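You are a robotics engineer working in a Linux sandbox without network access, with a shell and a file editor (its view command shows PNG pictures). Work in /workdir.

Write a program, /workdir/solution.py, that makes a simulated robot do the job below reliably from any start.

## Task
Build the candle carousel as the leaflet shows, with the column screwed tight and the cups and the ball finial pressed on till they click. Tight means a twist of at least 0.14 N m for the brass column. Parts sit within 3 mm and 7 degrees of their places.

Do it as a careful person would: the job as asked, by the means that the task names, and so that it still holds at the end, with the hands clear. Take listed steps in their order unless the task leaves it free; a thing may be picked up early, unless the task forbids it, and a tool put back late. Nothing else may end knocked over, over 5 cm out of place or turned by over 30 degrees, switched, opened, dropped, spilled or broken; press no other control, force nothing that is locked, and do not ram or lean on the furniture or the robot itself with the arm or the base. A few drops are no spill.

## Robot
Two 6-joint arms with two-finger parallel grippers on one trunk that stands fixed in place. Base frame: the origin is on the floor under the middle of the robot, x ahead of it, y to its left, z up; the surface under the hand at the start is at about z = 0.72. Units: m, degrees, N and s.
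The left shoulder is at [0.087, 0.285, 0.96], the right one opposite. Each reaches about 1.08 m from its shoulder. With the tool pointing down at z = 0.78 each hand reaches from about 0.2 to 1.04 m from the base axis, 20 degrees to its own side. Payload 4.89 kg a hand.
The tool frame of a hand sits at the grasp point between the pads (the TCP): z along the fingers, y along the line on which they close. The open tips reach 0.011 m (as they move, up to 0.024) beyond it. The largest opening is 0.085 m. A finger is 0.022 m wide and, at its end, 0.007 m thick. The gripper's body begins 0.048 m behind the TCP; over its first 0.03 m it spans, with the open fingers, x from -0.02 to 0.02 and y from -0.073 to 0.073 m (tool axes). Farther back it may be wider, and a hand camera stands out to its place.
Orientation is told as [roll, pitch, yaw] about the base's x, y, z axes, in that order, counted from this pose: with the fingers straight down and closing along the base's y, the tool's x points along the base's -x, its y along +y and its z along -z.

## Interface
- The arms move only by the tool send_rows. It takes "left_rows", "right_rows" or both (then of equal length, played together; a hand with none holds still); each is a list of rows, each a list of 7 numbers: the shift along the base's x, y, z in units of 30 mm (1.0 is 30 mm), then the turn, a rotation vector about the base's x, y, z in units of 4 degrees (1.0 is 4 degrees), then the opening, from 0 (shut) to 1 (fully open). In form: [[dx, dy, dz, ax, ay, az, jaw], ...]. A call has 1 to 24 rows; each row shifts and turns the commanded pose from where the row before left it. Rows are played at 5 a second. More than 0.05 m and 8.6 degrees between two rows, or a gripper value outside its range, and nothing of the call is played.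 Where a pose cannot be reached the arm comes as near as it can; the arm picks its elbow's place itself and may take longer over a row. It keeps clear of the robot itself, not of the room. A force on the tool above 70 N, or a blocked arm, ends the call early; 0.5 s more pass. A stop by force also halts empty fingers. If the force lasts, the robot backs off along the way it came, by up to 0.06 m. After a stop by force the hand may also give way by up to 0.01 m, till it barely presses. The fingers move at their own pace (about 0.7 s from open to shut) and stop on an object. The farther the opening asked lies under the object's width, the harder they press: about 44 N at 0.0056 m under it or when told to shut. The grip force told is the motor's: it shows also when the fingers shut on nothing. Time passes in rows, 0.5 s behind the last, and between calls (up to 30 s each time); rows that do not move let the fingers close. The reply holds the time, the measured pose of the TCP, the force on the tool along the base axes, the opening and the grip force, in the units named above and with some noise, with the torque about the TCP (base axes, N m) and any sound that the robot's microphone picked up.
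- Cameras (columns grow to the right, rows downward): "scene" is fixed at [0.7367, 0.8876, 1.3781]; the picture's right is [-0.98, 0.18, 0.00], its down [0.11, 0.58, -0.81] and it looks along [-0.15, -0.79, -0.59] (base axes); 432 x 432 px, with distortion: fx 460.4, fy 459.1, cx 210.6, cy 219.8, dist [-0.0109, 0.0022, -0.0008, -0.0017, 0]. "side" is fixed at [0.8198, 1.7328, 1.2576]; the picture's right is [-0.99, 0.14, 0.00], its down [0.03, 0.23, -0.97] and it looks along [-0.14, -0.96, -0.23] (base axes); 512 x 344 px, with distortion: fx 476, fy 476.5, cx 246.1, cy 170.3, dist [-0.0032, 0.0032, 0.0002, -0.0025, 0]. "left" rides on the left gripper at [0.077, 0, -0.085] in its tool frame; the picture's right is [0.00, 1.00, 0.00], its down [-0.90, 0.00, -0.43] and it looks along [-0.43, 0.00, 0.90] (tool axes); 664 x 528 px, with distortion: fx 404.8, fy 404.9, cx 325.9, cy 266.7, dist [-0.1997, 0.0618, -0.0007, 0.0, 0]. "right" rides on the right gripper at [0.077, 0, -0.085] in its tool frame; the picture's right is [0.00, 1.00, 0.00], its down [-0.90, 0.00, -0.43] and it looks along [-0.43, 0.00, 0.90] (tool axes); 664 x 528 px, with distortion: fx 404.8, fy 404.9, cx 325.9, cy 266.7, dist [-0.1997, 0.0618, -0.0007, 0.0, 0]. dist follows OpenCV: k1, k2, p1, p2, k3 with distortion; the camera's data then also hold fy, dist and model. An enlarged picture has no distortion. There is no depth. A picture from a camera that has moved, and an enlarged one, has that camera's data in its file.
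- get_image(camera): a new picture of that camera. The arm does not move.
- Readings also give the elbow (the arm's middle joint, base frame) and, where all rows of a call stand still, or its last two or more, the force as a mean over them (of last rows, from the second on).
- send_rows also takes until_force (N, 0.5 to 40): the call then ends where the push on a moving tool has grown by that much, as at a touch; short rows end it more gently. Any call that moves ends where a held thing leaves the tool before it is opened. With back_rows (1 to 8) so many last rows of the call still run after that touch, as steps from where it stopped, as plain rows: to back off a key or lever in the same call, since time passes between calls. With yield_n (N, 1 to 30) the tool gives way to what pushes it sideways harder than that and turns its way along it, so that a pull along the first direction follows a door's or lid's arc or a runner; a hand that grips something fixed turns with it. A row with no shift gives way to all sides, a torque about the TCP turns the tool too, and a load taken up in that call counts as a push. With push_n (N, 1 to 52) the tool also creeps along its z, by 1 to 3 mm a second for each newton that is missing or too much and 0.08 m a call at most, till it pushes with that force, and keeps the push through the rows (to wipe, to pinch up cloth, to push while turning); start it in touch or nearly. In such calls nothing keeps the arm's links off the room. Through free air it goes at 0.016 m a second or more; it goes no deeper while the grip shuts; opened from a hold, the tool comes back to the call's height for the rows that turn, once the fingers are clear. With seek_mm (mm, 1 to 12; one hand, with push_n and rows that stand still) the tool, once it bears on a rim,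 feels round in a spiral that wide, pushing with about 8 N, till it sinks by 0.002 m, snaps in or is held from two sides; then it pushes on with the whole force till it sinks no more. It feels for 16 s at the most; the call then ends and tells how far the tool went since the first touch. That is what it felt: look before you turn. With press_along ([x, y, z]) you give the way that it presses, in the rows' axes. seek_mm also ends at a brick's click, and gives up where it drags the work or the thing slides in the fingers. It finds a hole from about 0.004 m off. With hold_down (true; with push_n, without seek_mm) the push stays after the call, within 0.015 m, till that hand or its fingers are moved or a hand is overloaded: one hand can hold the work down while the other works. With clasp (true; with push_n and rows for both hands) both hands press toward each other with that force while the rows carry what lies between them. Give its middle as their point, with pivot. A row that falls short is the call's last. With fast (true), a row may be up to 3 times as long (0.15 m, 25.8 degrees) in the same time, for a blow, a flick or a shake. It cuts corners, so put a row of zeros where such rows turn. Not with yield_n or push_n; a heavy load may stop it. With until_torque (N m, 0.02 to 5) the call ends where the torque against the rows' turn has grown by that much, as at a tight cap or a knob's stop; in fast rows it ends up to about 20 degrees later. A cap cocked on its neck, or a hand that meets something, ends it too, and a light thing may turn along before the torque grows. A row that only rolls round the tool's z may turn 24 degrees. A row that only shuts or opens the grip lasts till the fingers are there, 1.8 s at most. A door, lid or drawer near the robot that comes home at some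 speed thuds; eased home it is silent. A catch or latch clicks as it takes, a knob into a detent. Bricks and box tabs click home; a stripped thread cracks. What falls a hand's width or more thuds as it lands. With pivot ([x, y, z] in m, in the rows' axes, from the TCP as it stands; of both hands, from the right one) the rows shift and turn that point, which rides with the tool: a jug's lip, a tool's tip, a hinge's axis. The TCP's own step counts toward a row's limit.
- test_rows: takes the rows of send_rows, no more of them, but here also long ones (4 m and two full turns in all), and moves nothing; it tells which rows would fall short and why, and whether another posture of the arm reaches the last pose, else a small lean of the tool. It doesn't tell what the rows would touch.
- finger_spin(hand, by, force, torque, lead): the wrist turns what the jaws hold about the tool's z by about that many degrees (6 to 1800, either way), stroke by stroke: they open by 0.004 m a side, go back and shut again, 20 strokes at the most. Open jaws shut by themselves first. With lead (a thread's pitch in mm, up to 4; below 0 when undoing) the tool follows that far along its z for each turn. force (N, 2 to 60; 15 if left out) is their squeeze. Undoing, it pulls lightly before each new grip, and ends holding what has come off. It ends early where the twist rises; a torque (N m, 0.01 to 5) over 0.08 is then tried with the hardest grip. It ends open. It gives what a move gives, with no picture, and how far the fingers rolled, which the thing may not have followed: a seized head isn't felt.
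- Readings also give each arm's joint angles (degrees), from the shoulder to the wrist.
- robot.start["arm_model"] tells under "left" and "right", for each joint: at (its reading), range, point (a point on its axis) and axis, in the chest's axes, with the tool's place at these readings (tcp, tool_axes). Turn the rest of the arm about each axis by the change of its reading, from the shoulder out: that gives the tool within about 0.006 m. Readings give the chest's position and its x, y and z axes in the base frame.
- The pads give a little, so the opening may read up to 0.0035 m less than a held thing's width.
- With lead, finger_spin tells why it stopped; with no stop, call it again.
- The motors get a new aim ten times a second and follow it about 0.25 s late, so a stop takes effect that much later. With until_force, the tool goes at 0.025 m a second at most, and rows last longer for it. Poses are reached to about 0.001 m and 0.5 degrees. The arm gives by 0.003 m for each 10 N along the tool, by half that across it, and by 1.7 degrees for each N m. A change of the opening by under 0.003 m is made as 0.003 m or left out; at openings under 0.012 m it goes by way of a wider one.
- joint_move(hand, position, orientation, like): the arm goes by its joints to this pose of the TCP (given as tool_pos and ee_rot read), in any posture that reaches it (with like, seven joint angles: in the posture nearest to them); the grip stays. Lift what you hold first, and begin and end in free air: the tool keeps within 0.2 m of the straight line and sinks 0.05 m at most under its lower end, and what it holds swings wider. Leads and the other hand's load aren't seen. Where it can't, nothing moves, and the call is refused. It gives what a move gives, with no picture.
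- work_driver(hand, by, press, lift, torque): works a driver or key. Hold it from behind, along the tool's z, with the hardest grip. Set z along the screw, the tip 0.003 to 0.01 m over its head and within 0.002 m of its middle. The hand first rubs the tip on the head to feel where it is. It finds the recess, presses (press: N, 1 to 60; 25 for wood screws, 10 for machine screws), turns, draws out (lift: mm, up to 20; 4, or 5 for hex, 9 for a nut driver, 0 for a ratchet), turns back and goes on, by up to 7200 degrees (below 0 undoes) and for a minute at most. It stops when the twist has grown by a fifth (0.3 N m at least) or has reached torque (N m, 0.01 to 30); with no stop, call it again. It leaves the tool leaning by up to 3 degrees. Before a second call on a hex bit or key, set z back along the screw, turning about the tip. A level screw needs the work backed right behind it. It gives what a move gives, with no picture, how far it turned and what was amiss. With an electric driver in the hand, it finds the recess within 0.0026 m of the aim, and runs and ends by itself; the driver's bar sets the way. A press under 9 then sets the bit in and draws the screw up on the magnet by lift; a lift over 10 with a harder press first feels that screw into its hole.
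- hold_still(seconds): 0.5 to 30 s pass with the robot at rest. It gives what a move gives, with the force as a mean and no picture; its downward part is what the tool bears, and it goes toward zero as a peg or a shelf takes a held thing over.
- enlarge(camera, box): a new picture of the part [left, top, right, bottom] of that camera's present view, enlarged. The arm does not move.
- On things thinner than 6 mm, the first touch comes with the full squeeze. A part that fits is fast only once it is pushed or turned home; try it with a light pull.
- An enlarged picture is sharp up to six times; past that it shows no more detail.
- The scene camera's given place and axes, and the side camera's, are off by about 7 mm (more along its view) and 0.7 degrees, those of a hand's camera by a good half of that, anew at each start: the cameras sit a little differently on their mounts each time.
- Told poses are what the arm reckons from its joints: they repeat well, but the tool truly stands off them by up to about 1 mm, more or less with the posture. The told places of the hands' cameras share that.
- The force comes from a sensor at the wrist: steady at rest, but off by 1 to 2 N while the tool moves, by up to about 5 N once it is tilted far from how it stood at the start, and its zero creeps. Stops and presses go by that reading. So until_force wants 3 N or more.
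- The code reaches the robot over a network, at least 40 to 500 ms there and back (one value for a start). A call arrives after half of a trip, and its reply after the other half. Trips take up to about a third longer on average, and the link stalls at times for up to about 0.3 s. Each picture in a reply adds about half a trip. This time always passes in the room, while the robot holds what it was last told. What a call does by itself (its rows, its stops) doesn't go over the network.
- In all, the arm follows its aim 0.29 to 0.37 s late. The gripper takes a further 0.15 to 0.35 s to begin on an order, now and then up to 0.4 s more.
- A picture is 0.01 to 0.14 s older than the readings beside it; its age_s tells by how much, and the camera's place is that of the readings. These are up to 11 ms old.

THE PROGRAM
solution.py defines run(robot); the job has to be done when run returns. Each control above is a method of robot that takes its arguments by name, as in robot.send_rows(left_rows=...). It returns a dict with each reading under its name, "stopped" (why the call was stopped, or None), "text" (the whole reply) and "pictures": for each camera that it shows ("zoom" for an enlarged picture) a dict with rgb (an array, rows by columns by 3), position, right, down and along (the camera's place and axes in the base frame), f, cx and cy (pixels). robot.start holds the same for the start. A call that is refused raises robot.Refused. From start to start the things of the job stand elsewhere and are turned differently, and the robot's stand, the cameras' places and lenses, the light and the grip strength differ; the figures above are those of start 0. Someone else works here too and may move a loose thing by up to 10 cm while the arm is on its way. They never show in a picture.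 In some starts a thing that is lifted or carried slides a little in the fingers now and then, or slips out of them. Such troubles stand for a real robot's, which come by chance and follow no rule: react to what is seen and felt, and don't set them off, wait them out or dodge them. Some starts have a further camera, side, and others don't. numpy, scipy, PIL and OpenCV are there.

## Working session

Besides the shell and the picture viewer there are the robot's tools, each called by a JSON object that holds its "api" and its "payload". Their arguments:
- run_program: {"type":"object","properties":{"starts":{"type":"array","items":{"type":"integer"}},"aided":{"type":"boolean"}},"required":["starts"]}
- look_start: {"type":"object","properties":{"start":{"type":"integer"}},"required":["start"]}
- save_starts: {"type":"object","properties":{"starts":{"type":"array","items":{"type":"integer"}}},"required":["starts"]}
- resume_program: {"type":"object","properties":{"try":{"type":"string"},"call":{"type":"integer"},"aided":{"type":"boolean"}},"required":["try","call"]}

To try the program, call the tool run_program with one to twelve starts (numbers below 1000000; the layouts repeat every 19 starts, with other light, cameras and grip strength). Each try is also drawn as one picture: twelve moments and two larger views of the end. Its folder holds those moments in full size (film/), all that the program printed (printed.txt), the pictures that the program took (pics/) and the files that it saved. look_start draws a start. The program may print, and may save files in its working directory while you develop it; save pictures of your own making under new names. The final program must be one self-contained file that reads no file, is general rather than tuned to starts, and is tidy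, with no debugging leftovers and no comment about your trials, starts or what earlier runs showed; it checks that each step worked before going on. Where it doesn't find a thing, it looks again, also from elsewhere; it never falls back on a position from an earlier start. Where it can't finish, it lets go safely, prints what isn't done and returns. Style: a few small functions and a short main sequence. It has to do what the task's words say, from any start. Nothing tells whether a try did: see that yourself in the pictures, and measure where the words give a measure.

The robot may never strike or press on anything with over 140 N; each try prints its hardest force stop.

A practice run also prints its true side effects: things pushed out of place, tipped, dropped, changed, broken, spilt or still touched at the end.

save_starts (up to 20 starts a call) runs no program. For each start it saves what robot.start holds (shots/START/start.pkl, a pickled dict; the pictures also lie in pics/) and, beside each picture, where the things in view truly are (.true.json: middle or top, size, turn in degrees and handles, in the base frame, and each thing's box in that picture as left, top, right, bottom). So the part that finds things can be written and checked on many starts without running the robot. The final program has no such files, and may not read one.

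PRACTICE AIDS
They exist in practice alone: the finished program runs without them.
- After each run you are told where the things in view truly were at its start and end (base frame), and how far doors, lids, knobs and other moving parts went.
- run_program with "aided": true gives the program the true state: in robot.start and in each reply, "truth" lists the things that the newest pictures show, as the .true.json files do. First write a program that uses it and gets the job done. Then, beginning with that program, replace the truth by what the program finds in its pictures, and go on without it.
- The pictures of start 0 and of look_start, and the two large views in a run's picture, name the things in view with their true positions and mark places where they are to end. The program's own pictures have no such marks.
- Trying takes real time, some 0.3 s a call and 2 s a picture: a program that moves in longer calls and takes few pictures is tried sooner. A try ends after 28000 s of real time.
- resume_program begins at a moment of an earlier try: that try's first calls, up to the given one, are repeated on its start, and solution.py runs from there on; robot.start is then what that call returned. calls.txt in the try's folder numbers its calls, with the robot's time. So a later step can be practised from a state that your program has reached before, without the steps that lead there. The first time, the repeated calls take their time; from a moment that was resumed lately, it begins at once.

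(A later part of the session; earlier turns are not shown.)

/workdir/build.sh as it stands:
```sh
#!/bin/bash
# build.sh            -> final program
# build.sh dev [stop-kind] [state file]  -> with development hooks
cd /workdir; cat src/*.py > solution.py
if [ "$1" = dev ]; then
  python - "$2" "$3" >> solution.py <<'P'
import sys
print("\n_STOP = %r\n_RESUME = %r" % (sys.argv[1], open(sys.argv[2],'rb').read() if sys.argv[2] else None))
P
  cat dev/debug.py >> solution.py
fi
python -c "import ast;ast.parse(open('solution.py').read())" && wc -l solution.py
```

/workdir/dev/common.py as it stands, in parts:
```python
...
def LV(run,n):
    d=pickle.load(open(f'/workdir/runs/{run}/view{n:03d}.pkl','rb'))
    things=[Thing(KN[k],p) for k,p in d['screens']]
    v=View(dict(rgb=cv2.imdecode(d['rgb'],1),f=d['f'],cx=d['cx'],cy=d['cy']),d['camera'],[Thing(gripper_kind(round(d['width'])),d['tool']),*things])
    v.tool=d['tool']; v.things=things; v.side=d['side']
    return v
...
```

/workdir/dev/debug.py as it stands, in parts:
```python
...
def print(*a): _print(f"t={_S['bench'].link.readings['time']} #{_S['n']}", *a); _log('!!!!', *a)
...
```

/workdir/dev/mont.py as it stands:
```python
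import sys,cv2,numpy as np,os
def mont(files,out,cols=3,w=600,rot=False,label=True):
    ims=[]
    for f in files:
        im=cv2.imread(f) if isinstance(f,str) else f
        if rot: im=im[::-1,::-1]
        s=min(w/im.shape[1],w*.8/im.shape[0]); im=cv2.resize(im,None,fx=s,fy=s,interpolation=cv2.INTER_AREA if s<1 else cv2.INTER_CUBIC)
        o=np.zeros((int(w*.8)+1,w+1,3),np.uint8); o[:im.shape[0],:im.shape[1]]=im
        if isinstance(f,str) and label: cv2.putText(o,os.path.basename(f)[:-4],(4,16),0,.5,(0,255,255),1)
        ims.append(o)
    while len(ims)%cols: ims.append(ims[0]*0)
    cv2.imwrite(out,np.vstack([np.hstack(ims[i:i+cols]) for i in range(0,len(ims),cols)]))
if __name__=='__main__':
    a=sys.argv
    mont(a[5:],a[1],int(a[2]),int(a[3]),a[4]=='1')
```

```bash
cd /workdir && cat src/f_steps.py
```

```text
# ---------------------------------------------------------------- choosing grips

CLEAR, HOVER, LIFT = 12, 24, 35
AWKWARD = 130

# A way to take a thing. The hold is the tool's pose in the thing's frame, once the pads have squared it up;
# the tool comes down at the approach.
Plan = namedtuple("Plan", "cost hand thing hold approach width", defaults=(None,) * 5)


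@cache
def holds(kind):
    """Ways to grip a part: a cost, the tool's pose in the part's frame, and the width."""
    found = []
    for rank, (point, width, floor) in enumerate(HANDLES[kind]):
        for tilt, aside in grid(range(-60, 61, 10), (0, -5, 5)):
            sine, cosine = np.sin(np.radians(tilt)), np.cos(np.radians(tilt))
            deepest = min((point[2] - floor - 11 * abs(sine) + aside * sine) / cosine, 20)
            for depth in {deepest, min(deepest, 8), min(deepest, 5)}:
                tool = shift(*point) @ turn(Y, tilt) @ DOWN @ shift(aside, 0, depth - fingertip(width))
                clear = room_around(shift(z=2000) @ tool, gripper_boxes(round(width + 3)), kind.cloud + (0, 0, 2)) > 0.5
                if depth > 3.5 and clear:
                    found.append((20 * rank + 60 / depth + 0.6 * abs(aside), tool, width))
    return sorted(found, key=lambda hold: hold[0] + 20 * abs(hold[1][0, 2]))


def spins(kind, place):
    """The turns about a part's axis that leave its grips as they are; one of them has the pads level."""
    if kind is VANE:
        return np.eye(4)[None]
    level = heading(place[2, :2]) if angle(place[:3, 2], Z) > 3 else 0
    return np.array([turn(Z, level + degrees) for degrees in range(0, 360, 15)])


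def leans(thing):
    """Turns about a lying vane's stem, with their cost, by which the closing pads may right it."""
    if thing.kind is not VANE or abs(thing.place[2, 1]) < 0.2:
        return [(0, np.eye(4))]
    way = -np.sign(thing.place[2, 1])
    return [(1.5 * degrees, shift(z=6) @ turn(X, way * degrees) @ shift(z=-6)) for degrees in (0, 10, 20, 30)]


def easiest(hand, tools, lift, width, points, near, limit=np.inf):
    """The cost and the index of the pose at which a hand can best open, shut, back off and lift."""
    ways = np.array([tools, tools @ shift(z=-30), tools @ shift(z=-60), shift(z=lift) @ tools])
    joints = hand.arm.solve(ways)
    costs = (strain(joints).max(0) + angle(tools[:, :3, 2], -Z) ** 2 / 60
             + 0.04 * np.nan_to_num(np.abs(joints[0] - near).max(-1)))
    best = limit, None
    for k in np.argsort(costs):
        if costs[k] >= best[0]:
            break
        room = room_around(tools[k], gripper_boxes(round(width)), points[:0])
        for step in joints[:, k]:
            if room > 1:
                room = min(room, hand.room(step, points, width + CLEAR))
        cost = costs[k] + 4 * max(7 - room, 0) + 0.3 * max(20 - room, 0)
        if room > 1 and cost < best[0]:
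            best = cost, k
    return best


def plan(bench, things, goals, lift, limit=np.inf):
    """The cheapest way to take one of the things to one of the goals."""
    best = Plan(limit)
    for thing, hand in itertools.product(things, (bench.active, bench.other(bench.active))):
        points, turns = bench.obstacles(hand, thing), spins(thing.kind, thing.place)
        ends = np.vstack([goal @ spins(thing.kind, goal) for goal in goals])
        for (lean_cost, lean), (hold_cost, hold, width) in itertools.product(leans(thing), holds(thing.kind)):
            cost, approaches = lean_cost + hold_cost + 8 * (hand is not bench.active), lean @ turns @ hold
            pick_cost, k = easiest(hand, thing.place @ approaches, LIFT, width, points, hand.joints, best.cost - cost)
            if k is not None:
                near = hand.arm.solve(thing.place @ approaches[k])
                put_cost, j = easiest(hand, ends @ hold, lift, width, points, near, best.cost - cost - pick_cost)
                if j is not None:
                    best = Plan(cost + pick_cost + put_cost, hand, thing, turns[k] @ hold, approaches[k], width)
    return best


def free_spots(bench, thing):
    """A few places on even ground, well away from all else, at which a part may be put down."""
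    spots = moved(bench.frame, grid(np.arange(-0.06, 0.07, 0.02), np.arange(-0.36, 0.37, 0.02), [0]))
    reach = 0.06 if thing.kind is VANE else 0.03
    heights = np.array([bench.ground(spots + reach * way) for way in AROUND])
    others = np.vstack([other.cloud for other in bench.things if other is not thing])
    room = cKDTree(others[others[:, 2] > TABLE + 10 * MM, :2]).query(spots[:, :2])[0]
    spots[:, 2], found = heights[0], []
    for k in np.argsort(0.05 * norm(spots - thing.spot, axis=1) - room):
        if np.ptp(heights[:, k]) == 0 and room[k] > reach and all(norm(spots[k] - spot) > 0.07 for spot in found):
            found.append(spots[k])
    if not found:
        raise Trouble(f"there is no room to put the {thing.kind.name} down")
    return [pose(spot) for spot in found[:5]]


def stopovers(bench, thing, goals, lift):
    """Poses in which a part could be put down so that it is easy to take it to a goal from there."""
    rest = thing.kind.rests[0] if thing.kind is VANE else np.eye(4)
    places = [spot @ turn(Z, yaw) @ rest
              for spot in free_spots(bench, thing) for yaw in range(0, 360, 45 if thing.kind is VANE else 360)]
    before, handy = thing.place, []
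    for thing.place in places:
        if len(handy) < 6 and plan(bench, [thing], goals, lift, 0.8 * AWKWARD).hand:
            handy.append(thing.place)
    thing.place = before
    return handy


# ---------------------------------------------------------------- handling parts

def pick_up(bench, way):
    hand, thing, name = way.hand, way.thing, way.thing.kind.name
    hand.opening = way.width + CLEAR
    bench.go(hand, thing.place @ way.approach @ shift(z=-60))
    view = bench.snap(thing.corners, 10)
    if not bench.confirm(thing, [view], (3, 3, thing.doubt, 2 * thing.doubt, 2 * thing.doubt, 3), (7, 7, 1, 3, 3, 12)):
        raise Trouble(f"the {name} is no longer where it was")
    tool = thing.place @ way.approach
    hand.move(tool @ shift(z=-35))
    hand.feel(tool)
    if norm(step_between(hand.pose, tool)[:3]) > 2.5 * MM:
        raise Trouble(f"the fingers met something beside the {name}")
    hand.settle(tool)
    hand.set_jaws(0)
    if abs(hand.width - way.width) > min(3, 0.55 * way.width):
        raise Trouble(f"the fingers missed the {name}")
    hand.held, hand.grip, hand.span = thing, inv(way.hold), way.width
    hand.rise(LIFT)


def measure_grip(bench, hand):
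    """Looks how the held part sits between the pads; it may have slid along them."""
    part, doubt = hand.held, hand.held.doubt
    shown = part.corners[part.kind.shape.points[:, 0] < 37 * MM]
    sigmas = (0.5 + doubt, 0.4, doubt, 0.5, 0.5 + doubt, 0.8), (3, 0.5, 4, 1, 8, 2)
    if not bench.confirm(part, [bench.snap(shown, 8)], *sigmas, axes=hand.pose[:3, :3]):
        raise Trouble(f"the {part.kind.name} is not in the fingers as it was taken")
    hand.grip = inv(hand.pose) @ part.place


def tool_for(hand, goal):
    """The tool's pose that has the held part at the goal; a round part keeps its turn about its axis."""
    if hand.held.kind is not VANE:
        axis = hand.held.place[:3, 2]
        upright = turn(unit(np.cross(axis, goal[:3, 2])), angle(axis, goal[:3, 2]))
        goal = pose(goal[:3, 3], (upright @ hand.held.place)[:3, :3])
    return goal @ inv(hand.grip)


def carry(bench, hand, goals, lift):
    """Takes the held part to a height above the handiest goal; returns the index of that goal."""
    tools = np.vstack([goal @ spins(hand.held.kind, goal) for goal in goals]) @ inv(hand.grip)
    _, k = easiest(hand, tools, lift, hand.span, bench.obstacles(hand), hand.joints)
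    if k is None:
        raise Trouble(f"the {hand.held.kind.name} can't be brought to its place in this grip")
    bench.go(hand, shift(z=lift) @ tools[k])
    return k * len(goals) // len(tools)


def let_go(hand):
    hand.relax()
    hand.held = None
    hand.set_jaws(min(hand.width + CLEAR, 85))
    hand.move(hand.pose @ shift(z=-60))


def put_down(bench, hand, places):
    part, place = hand.held, places[carry(bench, hand, places, LIFT)]
    with suppress(Trouble):
        measure_grip(bench, hand)
    hand.feel(shift(z=-2) @ tool_for(hand, place), 4)
    let_go(hand)
    part.place, part.doubt = pose(place[:3, 3]) @ pose(axes=place[:3, :3]), 1


def fetch(bench, kind, goals, lift):
    """Picks up the handiest part of a kind. One that lies awkwardly is first put down in a better way."""
    parts = sorted(bench.loose(kind), key=lambda part: -part.place[2, 2])
    if not parts:
        raise Trouble(f"no loose {kind.name} is in sight")
    way = plan(bench, parts, goals, lift)
    for part in parts * (way.cost > AWKWARD):
        places = stopovers(bench, part, goals, lift)
        first = plan(bench, [part], places, LIFT, way.cost) if places else Plan(np.inf)
        if first.hand:
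            pick_up(bench, first)
            put_down(bench, first.hand, places)
            way = plan(bench, [part], goals, lift)
            break
    if not way.hand:
        raise Trouble(f"there is no way to grip the {kind.name}")
    pick_up(bench, way)


def insert(hand, goal, depth, proud):
    """Lowers the held part into its seat. Where it meets the rim, it tries again a little aside."""
    tool = tool_for(hand, goal)
    aside = np.array([unit(np.cross(tool[:3, 1], Z)), unit(tool[:3, 1] * (1, 1, 0))]) * 0.8 * MM

    def seated():
        return (hand.pose - tool)[2, 3] / MM < proud + min(3.5, (depth - proud) / 2)

    for hop in sorted(grid(range(-3, 4), range(-1, 2)), key=lambda hop: norm(hop * (1, 1.6)))[:13]:
        aim = pose(hop @ aside) @ tool
        if not hand.feel(shift(z=depth + 3) @ aim):
            hand.settle(shift(z=depth + 3) @ aim)
            hand.feel(shift(z=-4) @ aim)
        if not seated():
            hand.press(10)
        if seated():
            return
        hand.relax()
        hand.rise(depth + 3 - (hand.pose - tool)[2, 3] / MM)
    raise Trouble(f"the {hand.held.kind.name} does not go into its seat")


def place_part(bench, kind):
    """Brings one part of a kind to an open seat, and looks whether it stays there."""
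    seats, (depth, proud) = bench.open_seats(kind), SEATS[kind][2:]
    goals = [host.place @ seat for host, seat in seats]
    if not bench.active.held:
        fetch(bench, kind, goals, depth + HOVER)
    hand, part = bench.active, bench.active.held
    host, seat = seats[carry(bench, hand, goals, depth + HOVER)]
    measure_grip(bench, hand)
    bench.track(host, bench.snap(host.corners, 8))
    snaps = bench.link.snaps
    insert(hand, host.place @ seat, depth, proud)
    let_go(hand)
    spin = turn(Z, heading((inv(host.place @ seat) @ part.place)[:3, 0]) * (kind is HUB))
    part.fast = not proud or bench.link.snaps > snaps
    part.host, part.seat = host, seat @ spin @ shift(z=0 if part.fast else proud)
    if not bench.check_seat(part, [bench.snap(part.corners, 10)]):
        raise Trouble(f"the {kind.name} is not seen in its seat")


# ---------------------------------------------------------------- making parts fast

def come_over(bench, part, height, tilts, opening):
    """Brings the fingertips of the handier hand over a fitted part; returns the hand and, in the part's frame,
    the tool's pose with the tips at that height (mm) of it."""
    stands = np.array([spin @ shift(z=height) @ turn(Y, tilt) @ DOWN @ shift(z=-fingertip(opening))
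                       for spin in spins(part.kind, part.place) for tilt in tilts])
    options = [(easiest(hand, part.place @ stands, 60, opening, bench.obstacles(hand, part), hand.joints), hand)
               for hand in bench.hands]
    (_, k), hand = min(options, key=lambda option: option[0][0] + 10 * (option[1] is not bench.active))
    if k is None:
        raise Trouble(f"no hand can reach the {part.kind.name}")
    hand.opening = opening
    bench.go(hand, shift(z=part.kind.shape.points[:, 2].max() / MM - height + LIFT) @ part.place @ stands[k])
    view = bench.snap(part.corners, 10)
    before = part.seat
    bench.track(part, view)
    part.seat = before
    return hand, stands[k]


def press_home(bench, part):
    """Presses on a cup or the finial with the shut fingertips, ever harder, till it clicks."""
    hand, stand = come_over(bench, part, part.kind.shape.points[:, 2].max() / MM, (0, -10, 10, -20, 20), 0)
    tool, snaps = part.place @ stand, bench.link.snaps
    hand.move(shift(z=8) @ tool)
    hand.feel(shift(z=-6) @ tool)
    for force in (15, 25, 35, 44, 52):
        if bench.link.snaps == snaps and abs((hand.pose - tool)[2, 3]) < 6 * MM:
            hand.press(force)
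    height = (hand.pose - tool)[2, 3] / MM + SEATS[part.kind][3]
    hand.relax()
    hand.rise(LIFT)
    if bench.link.snaps == snaps and abs(height) > 1.5:
        raise Trouble(f"the {part.kind.name} does not click home")


def wind_back(hand, point):
    """Opens the fingers round the column and stands the hand upright at a point, ready for a whole stroke."""
    hand.relax()
    hand.set_jaws(30)
    hand.roll(-150 - hand.arm.sign * hand.joints[5])
    tool = pose(point) @ turn(Z, heading(-hand.pose[:3, 0])) @ DOWN
    hand.feel(tool)
    hand.settle(tool)


def screw_tight(bench, column):
    """Screws the column down stroke by stroke, pressing a little so that the base stays.
    The last degrees go slowly, with the palm on the spindle, which leaves the pads' whole hold for the twist."""
    hand, _ = come_over(bench, column, 110, (0,), 30)
    for _ in range(10):
        wind_back(hand, moved(column.place, (0, 0, 0.136)))
        hand.set_jaws(0)
        if hand.roll(300, push_n=12, until_torque=0.1) or hand.twist > 0.08:
            wind_back(hand, moved(column.place, (0, 0, 0.127)))
            hand.feel(shift(z=-20) @ hand.pose, 5)
            hand.set_jaws(0)
            for _ in range(20):
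                hand.roll(2, push_n=20)
                if hand.twist > 0.27:
                    let_go(hand)
                    hand.rise(20)
                    return
    raise Trouble("the column does not come tight")


def make_fast(bench, part):
    (screw_tight if part.kind is COLUMN else press_home)(bench, part)
    part.fast, part.seat = True, part.seat @ shift(z=-SEATS[part.kind][3])


# ---------------------------------------------------------------- the job

def back_off(bench):
    """Gets the working hand clear after a mishap, and notes a part that it has lost."""
    hand = bench.active
    if hand.held and abs(hand.width - hand.span) > min(3, 0.55 * hand.span):
        bench.forget(hand.held)
        hand.held = None
    if hand.held:
        hand.relax()
        hand.rise(LIFT)
    else:
        let_go(hand)


def lay_aside(bench):
    """Puts a part that is still held down on free ground, upright or else as it is held."""
    part = bench.active.held
    if part:
        ways = [pose(axes=axes) for axes in (np.eye(3), part.place[:3, :3])]
        ways = [pose(-moved(way, part.kind.shape.points)[:, 2].min() * Z - moved(way, part.kind.spot) * (1, 1, 0)) @ way
                for way in ways]
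        put_down(bench, bench.active, [spot @ way for spot in free_spots(bench, part) for way in ways])


def recover(bench, failures):
    with suppress(Trouble):
        back_off(bench)
    if bench.active.held:
        bench.find_base([bench.look(bench.base.spot, 0.42, 0.25, heading(bench.frame[:3, 0]))])
        if failures == 1:
            return
        lay_aside(bench)
    bench.survey()


def next_step(bench):
    """What the leaflet asks for next, as a function to call; None when all is built."""
    for kind in KIT:
        for part in bench.fitted(kind):
            if SEATS[kind][3] and not part.fast:
                return partial(make_fast, bench, part)
        if bench.open_seats(kind):
            return partial(place_part, bench, kind)
    return None


def build(bench):
    """Works through the leaflet, and looks everything over after a mishap and at the end."""
    failures, inspected = 0, False
    for _ in range(80):
        try:
            if failures:
                recover(bench, failures)
            step = next_step(bench)
            if not step and inspected:
                return
            (step or bench.inspect)()
            failures, inspected = 0, not step
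        except Trouble as trouble:
            print(f"Trouble: {trouble}.")
            failures += 1
            if failures > 6:
                return


def finish(bench):
    """Lets go, takes the hands away, and tells what is not done."""
    for action in (lay_aside, lambda bench: bench.park(bench.active)):
        with suppress(Trouble):
            action(bench)
    left = {kind.name: count - sum(part.fast or not SEATS[kind][3] for part in bench.fitted(kind))
            for kind, count in KIT.items()}
    undone = ", ".join(f"{count} x {name}" for name, count in left.items() if count)
    print(f"Not done: {undone}." if undone else "The carousel is built.")


def run(robot):
    bench = Bench(robot)
    for _ in range(3):
        try:
            bench.get_bearings()
        except Trouble as trouble:
            print(f"Trouble: {trouble}.")
        else:
            build(bench)
            break
    finish(bench)
```

```bash
cd /workdir && cat dev/debug.py dev/common.py; cat runs/014_start1/log.txt
```

```text
# ---- development hooks (not part of the final program)
import pickle as _pk, time as _time, os as _os, traceback as _tb
np.set_printoptions(precision=2, suppress=True, linewidth=200)
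_S = dict(n=0, views=0, bench=None)
_KINDS = {k.name: k for k in (*KIT, BASE, VANE_TRAY, PARTS_TRAY, LEAFLET)}
_out = open('log.txt', 'w', buffering=1)
_print = print
def _log(*a): _print(*a, file=_out)
def print(*a): _print(f"t={_S['bench'].link.readings['time']} #{_S['n']}", *a); _log('!!!!', *a)
_call = Link.call
def _logged(self, control, **a):
    r = _call(self, control, **a); _S['n'] += 1
    opts = {k: v for k, v in a.items() if not k.endswith('_rows') and k != 'press_along'}
    extra = {k: v for k, v in r.items() if not k.startswith(('left', 'right', 'chest', 'time', 'text', 'stopped', 'pictures'))}
    if control != 'enlarge' and (opts or r.get('stopped') or extra):
        side = a.get('hand') or next((k[:-5] for k in a if k.endswith('_rows')), 'left')
        why = (r.get('stopped') or '').replace('the force on the tool changed by as much as was asked', 'touch').split(';')[0].replace('stopped in ', '')
        _log(f"    #{_S['n']} t={r.get('time')} {opts} p={r.get(side + '_tool_pos')} F={r.get(side + '_force')} Tz={r.get(side + '_ft_torque')[2]} w={r.get(side + '_width')} {extra or ''} {why[:200]}")
    if 'thud' in str(extra) or 'crack' in str(extra): print('heard', extra)
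    return r
Link.call = _logged
_snap = Hand.snap
def _saved(self, points, margin, screens):
    v = _snap(self, points, margin, screens); _S['views'] += 1; v.number = _S['views']
    _pk.dump(dict(rgb=cv2.imencode('.png', v.rgb)[1], f=v.f, cx=v.centre[0], cy=v.centre[1], camera=v.camera, tool=self.pose, width=self.width, side=self.side,
                  screens=[(t.kind.name, t.place) for t in v.screens[1:]], call=_S['n']), open(f'view{v.number:03d}.pkl', 'wb'))
    return v
Hand.snap = _saved
def _overlay(v, thing, place, name):
    im = np.ascontiguousarray(v.rgb[..., ::-1])
    for p in v.edges(thing, place)[1][::2]:
        cv2.circle(im, tuple((p * 16).astype(int)), 14, (255, 255, 0), -1, cv2.LINE_AA, 4)
    cv2.imwrite(name + '.jpg', im)
_locate = locate
def locate(thing, views, *sigmas, axes=np.eye(3)):
    t = _time.process_time(); a, p = _locate(thing, views, *sigmas, axes=axes)
    c = pose(thing.kind.shape.middle); d = step_between(thing.place @ c, p @ c)
    _log(f"   v{views[0].number} {thing.kind.name} a={a:.2f} d={d[:3] @ axes / MM} r={np.degrees(d[3:] @ axes)} at={p[:3, 3] * 1e3} {_time.process_time() - t:.1f}s")
    _overlay(views[0], thing, p, f'o{views[0].number:03d}_{thing.kind.name}')
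    return a, p
_settle = Hand.settle
def _settled(self, tool):
    a = step_between(self.pose, tool); _settle(self, tool); b = step_between(self.pose, tool)
    _log('    settle', a[:3] / MM, np.degrees(a[3:]), '->', b[:3] / MM, np.degrees(b[3:]))
Hand.settle = _settled
_pick = pick_up
def pick_up(bench, way):
    _log(f"  pick {way.thing.kind.name} cost {way.cost:.0f} {way.hand.side} at {way.thing.spot * 1e3} part tilt {angle(way.thing.place[:3, 2], Z):.0f} doubt {way.thing.doubt} tool tilt {angle((way.thing.place @ way.approach)[:3, 2], -Z):.0f} hold tilt {angle(way.hold[:3, 2], -Z):.0f} lean {angle(way.hold[:3, 1], way.approach[:3, 1]):.0f} cpu={_time.process_time():.0f}")
    _pick(bench, way)
_insert = insert
def insert(hand, goal, depth, proud):
    tool = tool_for(hand, goal); n = _S['n']; _insert(hand, goal, depth, proud); _log('  inserted, left', (hand.pose - tool)[:3, 3] / MM, 'calls', _S['n'] - n)
    if _S['n'] - n > 5: print('insert', hand.held.kind.name, 'calls', _S['n'] - n)
def _state(b):
    return dict(n=_S['n'], views=_S['views'], frame=b.frame, active=b.hands.index(b.active), hands=[(h.mount, h.mount_error, h.opening, h.lens, h.picture_size) for h in b.hands],
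                things=[(t.kind.name, t.seat, b.things.index(t.host) if t.host else None, t.doubt, t.fast) for t in b.things])
def _restore(b, s):
    b.frame, b.active = s['frame'], b.hands[s['active']]; _S['n'], _S['views'] = s['n'], s['views']
    for h, d in zip(b.hands, s['hands']): h.mount, h.mount_error, h.opening, h.lens, h.picture_size = d
    b.things = [Thing(_KINDS[d[0]], d[1]) for d in s['things']]
    for t, d in zip(b.things, s['things']): t.host, t.doubt, t.fast = None if d[2] is None else b.things[d[2]], d[3], d[4]
    b.base = b.all(BASE)[0]; next(b.sweeps)
def _stock(b):
    _log('stock: missing', {k.name: b.missing(k) for k in KIT if b.missing(k)}, 'base', b.base.place[:3, 3] * 1e3, 'fitted', len(b.fitted(*KIT)), 'cpu %.0f' % _time.process_time())
    for t in b.loose(*KIT): _log('      ', t.kind.name, t.spot * 1e3, 'tilt %.0f' % angle(t.place[:3, 2], Z), t.doubt)
    if any(b.missing(k) for k in KIT): print('missing', {k.name: b.missing(k) for k in KIT if b.missing(k)})
_bear = Bench.get_bearings
def _bearings(self):
    _S['bench'] = self
    if _RESUME: return _restore(self, _pk.loads(_RESUME))
    _bear(self); _stock(self)
    _log([np.r_[step_between(np.eye(4), h.mount_error)[:3] / MM, np.degrees(step_between(np.eye(4), h.mount_error)[3:])] for h in self.hands])
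Bench.get_bearings = _bearings
_survey = Bench.survey
def _surveyed(self): _survey(self); _stock(self)
Bench.survey = _surveyed
_next = next_step
def next_step(bench):
    step = _next(bench); name = 'end' if not step else step.args[1].name if step.func is place_part else 'fast ' + step.args[1].kind.name
    if not bench.active.held: _pk.dump(_state(bench), open(f"state{_S['n']:04d}.pkl", 'wb'))
    _log(f"== {name} call {_S['n']} t={bench.link.readings['time']} cpu={_time.process_time():.0f}")
    if name == _STOP: raise SystemExit
    return step
_run = run
def run(robot):
    if _RESUME:
        pic = dict(rgb=np.zeros((528, 664, 3), 'u1'), f=1., cx=0., cy=0., position=np.zeros(3), right=X, down=Y, along=Z)
        robot.start['pictures'] = {h: pic for h in HANDS}
    try: _run(robot)
    except SystemExit: pass
    except Exception: print(_tb.format_exc()[-900:])
import sys,pickle,glob,os
sys.path.insert(0,'/workdir/dev')
for _f in sorted(glob.glob('/workdir/src/*.py')): exec(compile(open(_f).read(),_f,'exec'))
from ortho0 import L,frame
from mont import mont
np.set_printoptions(precision=3,suppress=True,linewidth=170)
def overlay(view,things,k=1.,step=2):
    im=cv2.resize(view.rgb[...,::-1],None,fx=k,fy=k,interpolation=cv2.INTER_CUBIC)
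    for t in things:
        for p in view.edges(t,t.place)[1][::step]:
            cv2.circle(im,tuple(((p+.5)*k*16-8).astype(int)),14,(255,255,0),-1,cv2.LINE_AA,4)
    return im
KN={k.name:k for k in (*KIT,BASE,VANE_TRAY,PARTS_TRAY,LEAFLET)}
def LV(run,n):
    d=pickle.load(open(f'/workdir/runs/{run}/view{n:03d}.pkl','rb'))
    things=[Thing(KN[k],p) for k,p in d['screens']]
    v=View(dict(rgb=cv2.imdecode(d['rgb'],1),f=d['f'],cx=d['cx'],cy=d['cy']),d['camera'],[Thing(gripper_kind(round(d['width'])),d['tool']),*things])
    v.tool=d['tool']; v.things=things; v.side=d['side']
    return v
def of(v,kind): return [t for t in v.things if t.kind is kind]
def desc(p): return np.r_[p[:3,3]*1e3, heading(p[:3,0]), angle(p[:3,2],Z)].round(2)
   v2 candle a=0.47 d=[-2.38  1.06 -0.  ] r=[-0.01 -0.03  0.  ] at=[898.92 120.22 732.  ] 0.1s
   v1 candle a=0.53 d=[-2.28  1.56 -0.  ] r=[-0.02 -0.02  0.01] at=[938.6  160.33 732.  ] 0.0s
   v1 candle a=0.42 d=[-1.68 -0.42 -0.  ] r=[-0.    0.    0.01] at=[978.76 197.98 732.  ] 0.1s
   v1 candle a=0.46 d=[-1.96  1.45 -0.  ] r=[-0.01 -0.03  0.  ] at=[1018.08  239.46  732.  ] 0.1s
   v4 vane a=0.54 d=[-0.06  0.43  0.  ] r=[-0.05  0.08 -0.01] at=[431.34 -70.18 752.02] 0.0s
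   v3 vane a=0.55 d=[ 0.19 -1.35  0.  ] r=[0.01 0.05 0.4 ] at=[475.94 -29.12 752.04] 0.0s
   v3 vane a=0.48 d=[-0.85 -0.95  0.  ] r=[0.04 0.05 0.79] at=[519.26  14.12 752.06] 0.1s
   v3 vane a=0.07 d=[ 0.53 -0.34  0.  ] r=[ 0. -0.  0.] at=[ 511.11 -152.96  752.  ] 0.1s
   v4 vane a=0.04 d=[ 1.64 -0.46  0.  ] r=[-0.01 -0.01 -0.14] at=[ 512.31 -153.    751.99] 0.1s
   v5 vane a=0.10 d=[ 0.89 -0.69 -0.  ] r=[ 0.    0.   -0.14] at=[ 511.56 -153.22  752.  ] 0.1s
   v3 vane a=0.51 d=[-0.06  1.49 -0.  ] r=[0.05 0.06 0.87] at=[ 554.61 -108.56  752.06] 0.1s
   v3 vane a=0.47 d=[-0.91  1.96 -0.  ] r=[0.04 0.   0.49] at=[598.58 -64.79 752.02] 0.1s
stock: missing {} base [709.82  52.49 719.98] fitted 0 cpu 46
       candle [898.9  120.23 771.  ] tilt 0 0.3
       candle [938.58 160.34 771.  ] tilt 0 0.3
       candle [978.76 197.98 771.  ] tilt 0 0.3
       candle [1018.07  239.47  771.  ] tilt 0 0.3
       vane [ 478.74 -119.28  755.37] tilt 3 0.3
       vane [523.69 -77.88 755.36] tilt 3 0.3
       vane [567.35 -34.31 755.35] tilt 3 0.3
       vane [ 602.76 -156.92  755.34] tilt 3 0.3
       vane [ 646.41 -113.48  755.36] tilt 3 0.3
       column [907.8  341.05 746.01] tilt 0 0.3
       cup [1001.28  295.8   743.01] tilt 0 0.3
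       cup [928.98 249.25 743.01] tilt 0 0.3
       cup [871.65 267.02 743.04] tilt 0 0.3
       cup [803.61 333.43 735.02] tilt 0 0.3
       hub [764.54 225.96 746.01] tilt 0 0.3
       vane [ 458.76 -192.19  730.47] tilt 37 2
       finial [583.99 130.3  730.99] tilt 82 0.3
[array([-1.7 , -0.5 , -6.25,  0.13, -0.37, -0.2 ]), array([ 2.44,  4.5 ,  3.78,  0.02, -0.66,  0.68])]
== column call 25 t=49.6 cpu=46
```

```bash
cd /workdir && ./build.sh dev none
```

```text
1623 solution.py
```

{"api": "run_program", "payload": {"starts": [1,2,3]}}

```text
start 1: the program ran to its end; ended at 51 s after 25 calls; force stops 0; side effects: none; picture: runs/015_start1/film.png
truly, at the start (base frame, m): carousel base middle [0.71, 0.053, 0.737], turned 139.0 degrees; chime candle middle [1.017, 0.24, 0.771], turned -135.0 degrees; chime candle middle [0.977, 0.201, 0.771], turned -135.0 degrees; chime candle middle [0.938, 0.161, 0.771], turned -135.0 degrees; chime candle middle [0.898, 0.122, 0.771], turned -135.0 degrees; fan hub middle [0.764, 0.226, 0.737], turned 33.0 degrees; fan vane middle [0.552, -0.019, 0.752], turned -45.0 degrees; fan vane middle [0.508, -0.063, 0.752], turned -45.0 degrees; fan vane middle [0.465, -0.107, 0.752], turned -45.0 degrees; fan vane middle [0.631, -0.098, 0.752], turned -45.0 degrees; fan vane middle [0.588, -0.142, 0.752], turned -45.0 degrees; fan vane middle [0.469, -0.21, 0.727], turned 119.0 degrees; brass column middle [0.907, 0.342, 0.812], turned -135.0 degrees; candle cup middle [1.001, 0.296, 0.743], turned -173.0 degrees; candle cup middle [0.928, 0.25, 0.743], turned -135.0 degrees; candle cup middle [0.871, 0.267, 0.743], turned -40.0 degrees
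truly, at the end (base frame, m): carousel base middle [0.71, 0.053, 0.737], turned 139.0 degrees; chime candle middle [1.017, 0.24, 0.771], turned -135.0 degrees; chime candle middle [0.977, 0.201, 0.771], turned -135.0 degrees; chime candle middle [0.938, 0.161, 0.771], turned -135.0 degrees; chime candle middle [0.898, 0.122, 0.771], turned -135.0 degrees; fan hub middle [0.764, 0.226, 0.737], turned 33.0 degrees; fan vane middle [0.552, -0.019, 0.752], turned -45.0 degrees; fan vane middle [0.508, -0.063, 0.752], turned -45.0 degrees; fan vane middle [0.465, -0.107, 0.752], turned -45.0 degrees; fan vane middle [0.631, -0.098, 0.752], turned -45.0 degrees; fan vane middle [0.588, -0.142, 0.752], turned -45.0 degrees; fan vane middle [0.469, -0.21, 0.727], turned 119.0 degrees; brass column middle [0.907, 0.342, 0.812], turned -135.0 degrees; candle cup middle [1.001, 0.296, 0.743], turned -173.0 degrees; candle cup middle [0.928, 0.25, 0.743], turned -135.0 degrees; candle cup middle [0.871, 0.267, 0.743], turned -40.0 degrees
t=50.3 #25 Traceback (most recent call last):
  File "solution.py", line 1621, in run
    try: _run(robot)
         ~~~~^^^^^^^
  File "solution.py", line 1525, in run
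    build(bench)
    ~~~~~^^^^^^^
  File "solution.py", line 1497, in build
    (step or bench.inspect)()
    ~~~~~~~~~~~~~~~~~~~~~~~^^
  File "solution.py", line 1353, in place_part
    fetch(bench, kind, goals, depth + HOVER)
    ~~~~~^^^^^^^^^^^^^^^^^^^^^^^^^^^^^^^^^^^
  File "solution.py", line 1313, in fetch
    for part in parts * (way.cost > AWKWARD):
                ~~~~~~^~~~~~~~~~~~~~~~~~~~~~
TypeError: can't multiply sequence by non-int of type 'numpy.bool'

start 2: the program ran to its end; ended at 82 s after 42 calls; force stops 0; side effects: none; picture: runs/015_start2/film.png
truly, at the start (base frame, m): carousel base middle [0.573, -0.078, 0.737], turned -135.0 degrees; chime candle middle [0.875, 0.099, 0.771], turned -135.0 degrees; chime candle middle [0.836, 0.06, 0.771], turned -135.0 degrees; chime candle middle [0.796, 0.02, 0.771], turned -135.0 degrees; chime candle middle [0.757, -0.02, 0.771], turned -135.0 degrees; fan hub middle [0.466, -0.005, 0.729], turned -130.0 degrees; fan vane middle [0.411, -0.16, 0.752], turned -45.0 degrees; fan vane middle [0.367, -0.204, 0.752], turned -45.0 degrees; fan vane middle [0.323, -0.248, 0.752], turned -45.0 degrees; fan vane middle [0.512, -0.219, 0.731], turned -120.0 degrees; fan vane middle [0.446, -0.283, 0.752], turned -45.0 degrees; fan vane middle [0.355, -0.357, 0.731], turned -179.0 degrees; brass column middle [0.766, 0.2, 0.812], turned -135.0 degrees; candle cup middle [0.83, 0.211, 0.735], turned -88.0 degrees; candle cup middle [0.787, 0.108, 0.743], turned -135.0 degrees; candle cup middle [0.711, 0.114, 0.743], turned -48.0 degrees
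truly, at the end (base frame, m): carousel base middle [0.573, -0.078, 0.737], turned -135.0 degrees; chime candle middle [0.875, 0.099, 0.771], turned -135.0 degrees; chime candle middle [0.836, 0.06, 0.771], turned -135.0 degrees; chime candle middle [0.796, 0.02, 0.771], turned -135.0 degrees; chime candle middle [0.757, -0.02, 0.771], turned -135.0 degrees; fan hub middle [0.466, -0.005, 0.729], turned -130.0 degrees; fan vane middle [0.411, -0.16, 0.752], turned -45.0 degrees; fan vane middle [0.367, -0.204, 0.752], turned -45.0 degrees; fan vane middle [0.323, -0.248, 0.752], turned -45.0 degrees; fan vane middle [0.512, -0.219, 0.731], turned -120.0 degrees; fan vane middle [0.446, -0.283, 0.752], turned -45.0 degrees; fan vane middle [0.355, -0.357, 0.731], turned -179.0 degrees; brass column middle [0.766, 0.2, 0.812], turned -135.0 degrees; candle cup middle [0.83, 0.211, 0.735], turned -88.0 degrees; candle cup middle [0.787, 0.108, 0.743], turned -135.0 degrees; candle cup middle [0.711, 0.114, 0.743], turned -48.0 degrees
t=33.2 #18 Trouble: the right camera's views of the base disagree.
t=82.1 #42 Traceback (most recent call last):
  File "solution.py", line 1621, in run
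    try: _run(robot)
         ~~~~^^^^^^^
  File "solution.py", line 1525, in run
    build(bench)
    ~~~~~^^^^^^^
  File "solution.py", line 1497, in build
    (step or bench.inspect)()
    ~~~~~~~~~~~~~~~~~~~~~~~^^
  File "solution.py", line 1353, in place_part
    fetch(bench, kind, goals, depth + HOVER)
    ~~~~~^^^^^^^^^^^^^^^^^^^^^^^^^^^^^^^^^^^
  File "solution.py", line 1313, in fetch
    for part in parts * (way.cost > AWKWARD):
                ~~~~~~^~~~~~~~~~~~~~~~~~~~~~
TypeError: can't multiply sequence by non-int of type 'numpy.bool'

start 3: the program ran to its end; ended at 57 s after 25 calls; force stops 0; side effects: none; picture: runs/015_start3/film.png
truly, at the start (base frame, m): carousel base middle [0.643, -0.148, 0.737], turned -135.0 degrees; chime candle middle [0.946, 0.028, 0.771], turned -135.0 degrees; chime candle middle [0.907, -0.011, 0.771], turned -135.0 degrees; chime candle middle [0.867, -0.051, 0.771], turned -135.0 degrees; chime candle middle [0.827, -0.091, 0.771], turned -135.0 degrees; fan hub middle [0.842, 0.207, 0.733], turned -35.0 degrees; fan vane middle [0.353, -0.364, 0.727], turned -55.0 degrees; fan vane middle [0.438, -0.275, 0.752], turned -45.0 degrees; fan vane middle [0.394, -0.319, 0.752], turned -45.0 degrees; fan vane middle [0.52, -0.187, 0.729], turned -75.0 degrees; fan vane middle [0.517, -0.354, 0.752], turned -45.0 degrees; fan vane middle [0.45, -0.409, 0.731], turned -141.0 degrees; brass column middle [0.837, 0.129, 0.812], turned -135.0 degrees; candle cup middle [0.926, 0.085, 0.743], turned 12.0 degrees; candle cup middle [0.858, 0.037, 0.743], turned -135.0 degrees; candle cup middle [0.818, -0.002, 0.743], turned -135.0 degrees
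truly, at the end (base frame, m): carousel base middle [0.643, -0.148, 0.737], turned -135.0 degrees; chime candle middle [0.946, 0.028, 0.771], turned -135.0 degrees; chime candle middle [0.907, -0.011, 0.771], turned -135.0 degrees; chime candle middle [0.867, -0.051, 0.771], turned -135.0 degrees; chime candle middle [0.827, -0.091, 0.771], turned -135.0 degrees; fan hub middle [0.842, 0.207, 0.733], turned -35.0 degrees; fan vane middle [0.353, -0.364, 0.727], turned -55.0 degrees; fan vane middle [0.438, -0.275, 0.752], turned -45.0 degrees; fan vane middle [0.394, -0.319, 0.752], turned -45.0 degrees; fan vane middle [0.52, -0.187, 0.729], turned -75.0 degrees; fan vane middle [0.517, -0.354, 0.752], turned -45.0 degrees; fan vane middle [0.45, -0.409, 0.731], turned -141.0 degrees; brass column middle [0.837, 0.129, 0.812], turned -135.0 degrees; candle cup middle [0.926, 0.085, 0.743], turned 12.0 degrees; candle cup middle [0.858, 0.037, 0.743], turned -135.0 degrees; candle cup middle [0.818, -0.002, 0.743], turned -135.0 degrees
t=56.2 #25 Traceback (most recent call last):
  File "solution.py", line 1621, in run
    try: _run(robot)
         ~~~~^^^^^^^
  File "solution.py", line 1525, in run
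    build(bench)
    ~~~~~^^^^^^^
  File "solution.py", line 1497, in build
    (step or bench.inspect)()
    ~~~~~~~~~~~~~~~~~~~~~~~^^
  File "solution.py", line 1353, in place_part
    fetch(bench, kind, goals, depth + HOVER)
    ~~~~~^^^^^^^^^^^^^^^^^^^^^^^^^^^^^^^^^^^
  File "solution.py", line 1313, in fetch
    for part in parts * (way.cost > AWKWARD):
                ~~~~~~^~~~~~~~~~~~~~~~~~~~~~
TypeError: can't multiply sequence by non-int of type 'numpy.bool'
```

```bash
cd /workdir && sed -i 's/    for part in parts \* (way.cost > AWKWARD):/    for part in parts if way.cost > AWKWARD else []:/' src/f_steps.py && ./build.sh dev none && ls runs/015_start2 && head -c 3000 runs/015_start2/log.txt; cat runs/015_start2/calls.txt | head -50 | cut -c1-200
```

```text
1623 solution.py
calls.txt
film
film.png
log.txt
o009_vane.jpg
o010_vane.jpg
o011_candle.jpg
o011_vane.jpg
o012_candle.jpg
o013_candle.jpg
pics
printed.txt
solution.py
state0042.pkl
view001.pkl
view002.pkl
view003.pkl
view004.pkl
view005.pkl
view006.pkl
view007.pkl
view008.pkl
view009.pkl
view010.pkl
view011.pkl
view012.pkl
view013.pkl
view014.pkl
view015.pkl
view016.pkl
view017.pkl
view018.pkl
view019.pkl
!!!! Trouble: the right camera's views of the base disagree.
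   v11 candle a=0.00 d=[0. 0. 0.] r=[0. 0. 0.] at=[761.24 -19.91 732.  ] 0.0s
   v12 candle a=0.52 d=[-1.84  1.15 -0.  ] r=[ 0.01 -0.05  0.01] at=[759.43 -18.75 732.  ] 0.1s
   v11 candle a=0.41 d=[-1.31  2.25 -0.  ] r=[ 0.01  0.   -0.  ] at=[799.44  22.03 732.  ] 0.1s
   v12 candle a=0.50 d=[-2.18  1.35 -0.  ] r=[ 0.05 -0.02  0.01] at=[838.11  60.84 732.  ] 0.1s
   v12 candle a=0.00 d=[0. 0. 0.] r=[0. 0. 0.] at=[879.78  99.14 732.  ] 0.1s
   v13 candle a=0.43 d=[-1.37 -1.68 -0.  ] r=[ 0.01 -0.01  0.  ] at=[878.41  97.47 732.  ] 0.1s
   v9 vane a=0.55 d=[-0.21 -1.82  0.01] r=[-0.04  0.07  0.35] at=[ 290.38 -215.65  752.03] 0.0s
   v9 vane a=0.60 d=[-0.29 -1.67  0.01] r=[-0.    0.06  0.26] at=[ 333.85 -171.26  752.04] 0.0s
   v9 vane a=0.58 d=[-0.28 -1.42  0.01] r=[ 0.04  0.05 -0.04] at=[ 377.55 -126.66  752.06] 0.0s
   v9 vane a=0.08 d=[-1.67 -1.52 -0.  ] r=[ 0.   -0.01  0.34] at=[ 370.15 -295.33  751.99] 0.1s
   v10 vane a=0.08 d=[ 1.42  2.61 -0.  ] r=[-0.02 -0.01 -0.51] at=[ 373.74 -290.69  751.98] 0.1s
   v9 vane a=0.54 d=[-1.71 -0.5   0.  ] r=[-0.04 -0.02 -0.  ] at=[ 413.81 -249.93  751.96] 0.0s
   v9 vane a=0.22 d=[-7.14  0.6  -0.01] r=[ 0.01 -0.01  0.02] at=[ 451.88 -204.67  751.99] 0.1s
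   v10 vane a=0.10 d=[-0.72  0.38 -0.  ] r=[-0.   -0.    0.08] at=[ 458.25 -204.92  752.  ] 0.1s
   v11 vane a=0.04 d=[ 0.35 -0.32 -0.  ] r=[ 0.   -0.    0.01] at=[ 459.37 -205.59  752.  ] 0.1s
stock: missing {} base [574.32 -77.07 719.95] fitted 0 cpu 73
       candle [759.4  -18.76 771.  ] tilt 0 0.3
       candle [799.45  22.02 771.  ] tilt 0 0.3
       candle [838.09  60.81 771.  ] tilt 0 0.3
       candle [878.4   97.46 771.  ] tilt 0 0.3
       vane [ 339.3  -263.23  755.37] tilt 3 0.3
       vane [ 382.7  -218.93  755.36] tilt 3 0.3
       vane [ 426.14 -174.58  755.35] tilt 3 0.3
       vane [ 462.43 -297.82  755.39] tilt 3 0.3
       column [766.85 201.01 748.78] tilt 1 2
       cup [829.64 210.79 742.63] tilt 2 2
       cup [787.55 109.28 747.41] tilt 2 2
       cup [711.68 114.69 746.32] tilt 1 2
       cup [582.56  97.93 735.09] tilt 0 0.3
       hub [ 476.67 -212.49  752.96] tilt 90 0.3
       vane [ 336.65 -359.91  724.42] tilt 38 2
       vane [ 504.96 -236.72  732.24] tilt 31 2
       finial [713.5  -51.76 730.99] tilt 82 0.3
[array([ 2.68,  0.95,  4.25,  0.31,  0.19, -0.16]), array([ 5.38,  2.85, -5.42,  0.44,  0.49, -0.38])]
== column call 42 t=82.1 cpu=73
!!!! Traceback (most recent call last):
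  File "solution.py", line 1621, in run
    try: _run(robot)
         ~~~~^^^^^^^
  File "solution.py", line 1525, in run
    build(bench)
    ~~~~~^^^^^^^
  File "solution.py", line 1497, in build
    (step or bench.inspect)()
    ~~~~~~~~~~~~~~~~~~~~~~~^^
  File "solution.py", line 1353, in place_part
    fetch(bench, kind, goals, depth + HOVER)
    ~~~~~^^^^^^^^^^^^^^^^^^^^^^^^^^^^^^^^^^^
  File "solution.py", line 1313, in fetch
    for part in parts * (way.cost > AWKWARD):
          1 3.1 s send_rows
2 6.3 s send_rows
3 6.5 s enlarge
4 8.5 s send_rows
5 8.6 s enlarge
6 10.7 s send_rows
7 10.8 s enlarge
8 15.0 s send_rows
9 17.3 s send_rows
10 17.6 s enlarge
11 19.6 s send_rows
12 19.8 s enlarge
13 26.9 s send_rows
14 27.0 s enlarge
15 30.0 s send_rows
16 30.2 s enlarge
17 33.2 s send_rows
18 33.3 s enlarge
19 39.3 s send_rows
20 39.5 s enlarge
21 41.5 s send_rows
22 41.7 s enlarge
23 43.9 s send_rows
24 44.0 s enlarge
25 46.2 s send_rows
26 46.4 s enlarge
27 50.6 s send_rows
28 54.1 s send_rows
29 54.3 s enlarge
30 61.2 s send_rows
31 61.3 s enlarge
32 64.4 s send_rows
33 64.5 s enlarge
34 67.6 s send_rows
35 67.7 s enlarge
36 72.4 s send_rows
37 75.8 s send_rows
38 75.9 s enlarge
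39 78.9 s send_rows
40 79.1 s enlarge
41 82.1 s send_rows
42 82.2 s enlarge
```

```bash
cd /workdir && cat > /tmp/a.py <<'E'
exec(open('/workdir/dev/common.py').read())
ims=[]
for n in range(6,20):
    v=LV('015_start2',n); im=np.ascontiguousarray(v.rgb[...,::-1]); cv2.putText(im,f'{n} {v.side}',(10,30),0,1,(0,0,255),2); ims.append(cv2.resize(im,(498,396)))
    print(n,v.side,v.rgb.shape,v.f, v.eye)
while len(ims)%4: ims.append(ims[0]*0)
cv2.imwrite('v/a.jpg',np.vstack([np.hstack(ims[i:i+4]) for i in range(0,len(ims),4)]))
E
OMP_NUM_THREADS=1 python /tmp/a.py
```

```text
6 right (524, 664, 3) 598.5 [ 0.451 -0.012  0.972]
7 right (524, 664, 3) 596.2 [ 0.567 -0.083  1.009]
8 right (524, 664, 3) 596.2 [ 0.57  -0.219  0.972]
9 right (524, 664, 3) 417.0 [ 0.376 -0.352  1.079]
10 right (524, 664, 3) 417.9 [ 0.482 -0.218  1.078]
11 right (524, 664, 3) 416.2 [ 0.593 -0.077  1.078]
12 right (524, 664, 3) 416.2 [0.707 0.064 1.079]
13 left (524, 664, 3) 419.5 [0.77  0.174 1.078]
14 left (524, 664, 3) 598.3 [0.604 0.051 0.972]
15 left (524, 664, 3) 594.5 [ 0.566 -0.08   1.01 ]
16 left (524, 664, 3) 596.8 [ 0.435 -0.118  0.972]
17 right (524, 664, 3) 598.7 [ 0.453 -0.009  0.973]
18 right (524, 664, 3) 596.2 [ 0.57 -0.08  1.01]
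19 right (524, 664, 3) 598.1 [ 0.573 -0.215  0.973]
```

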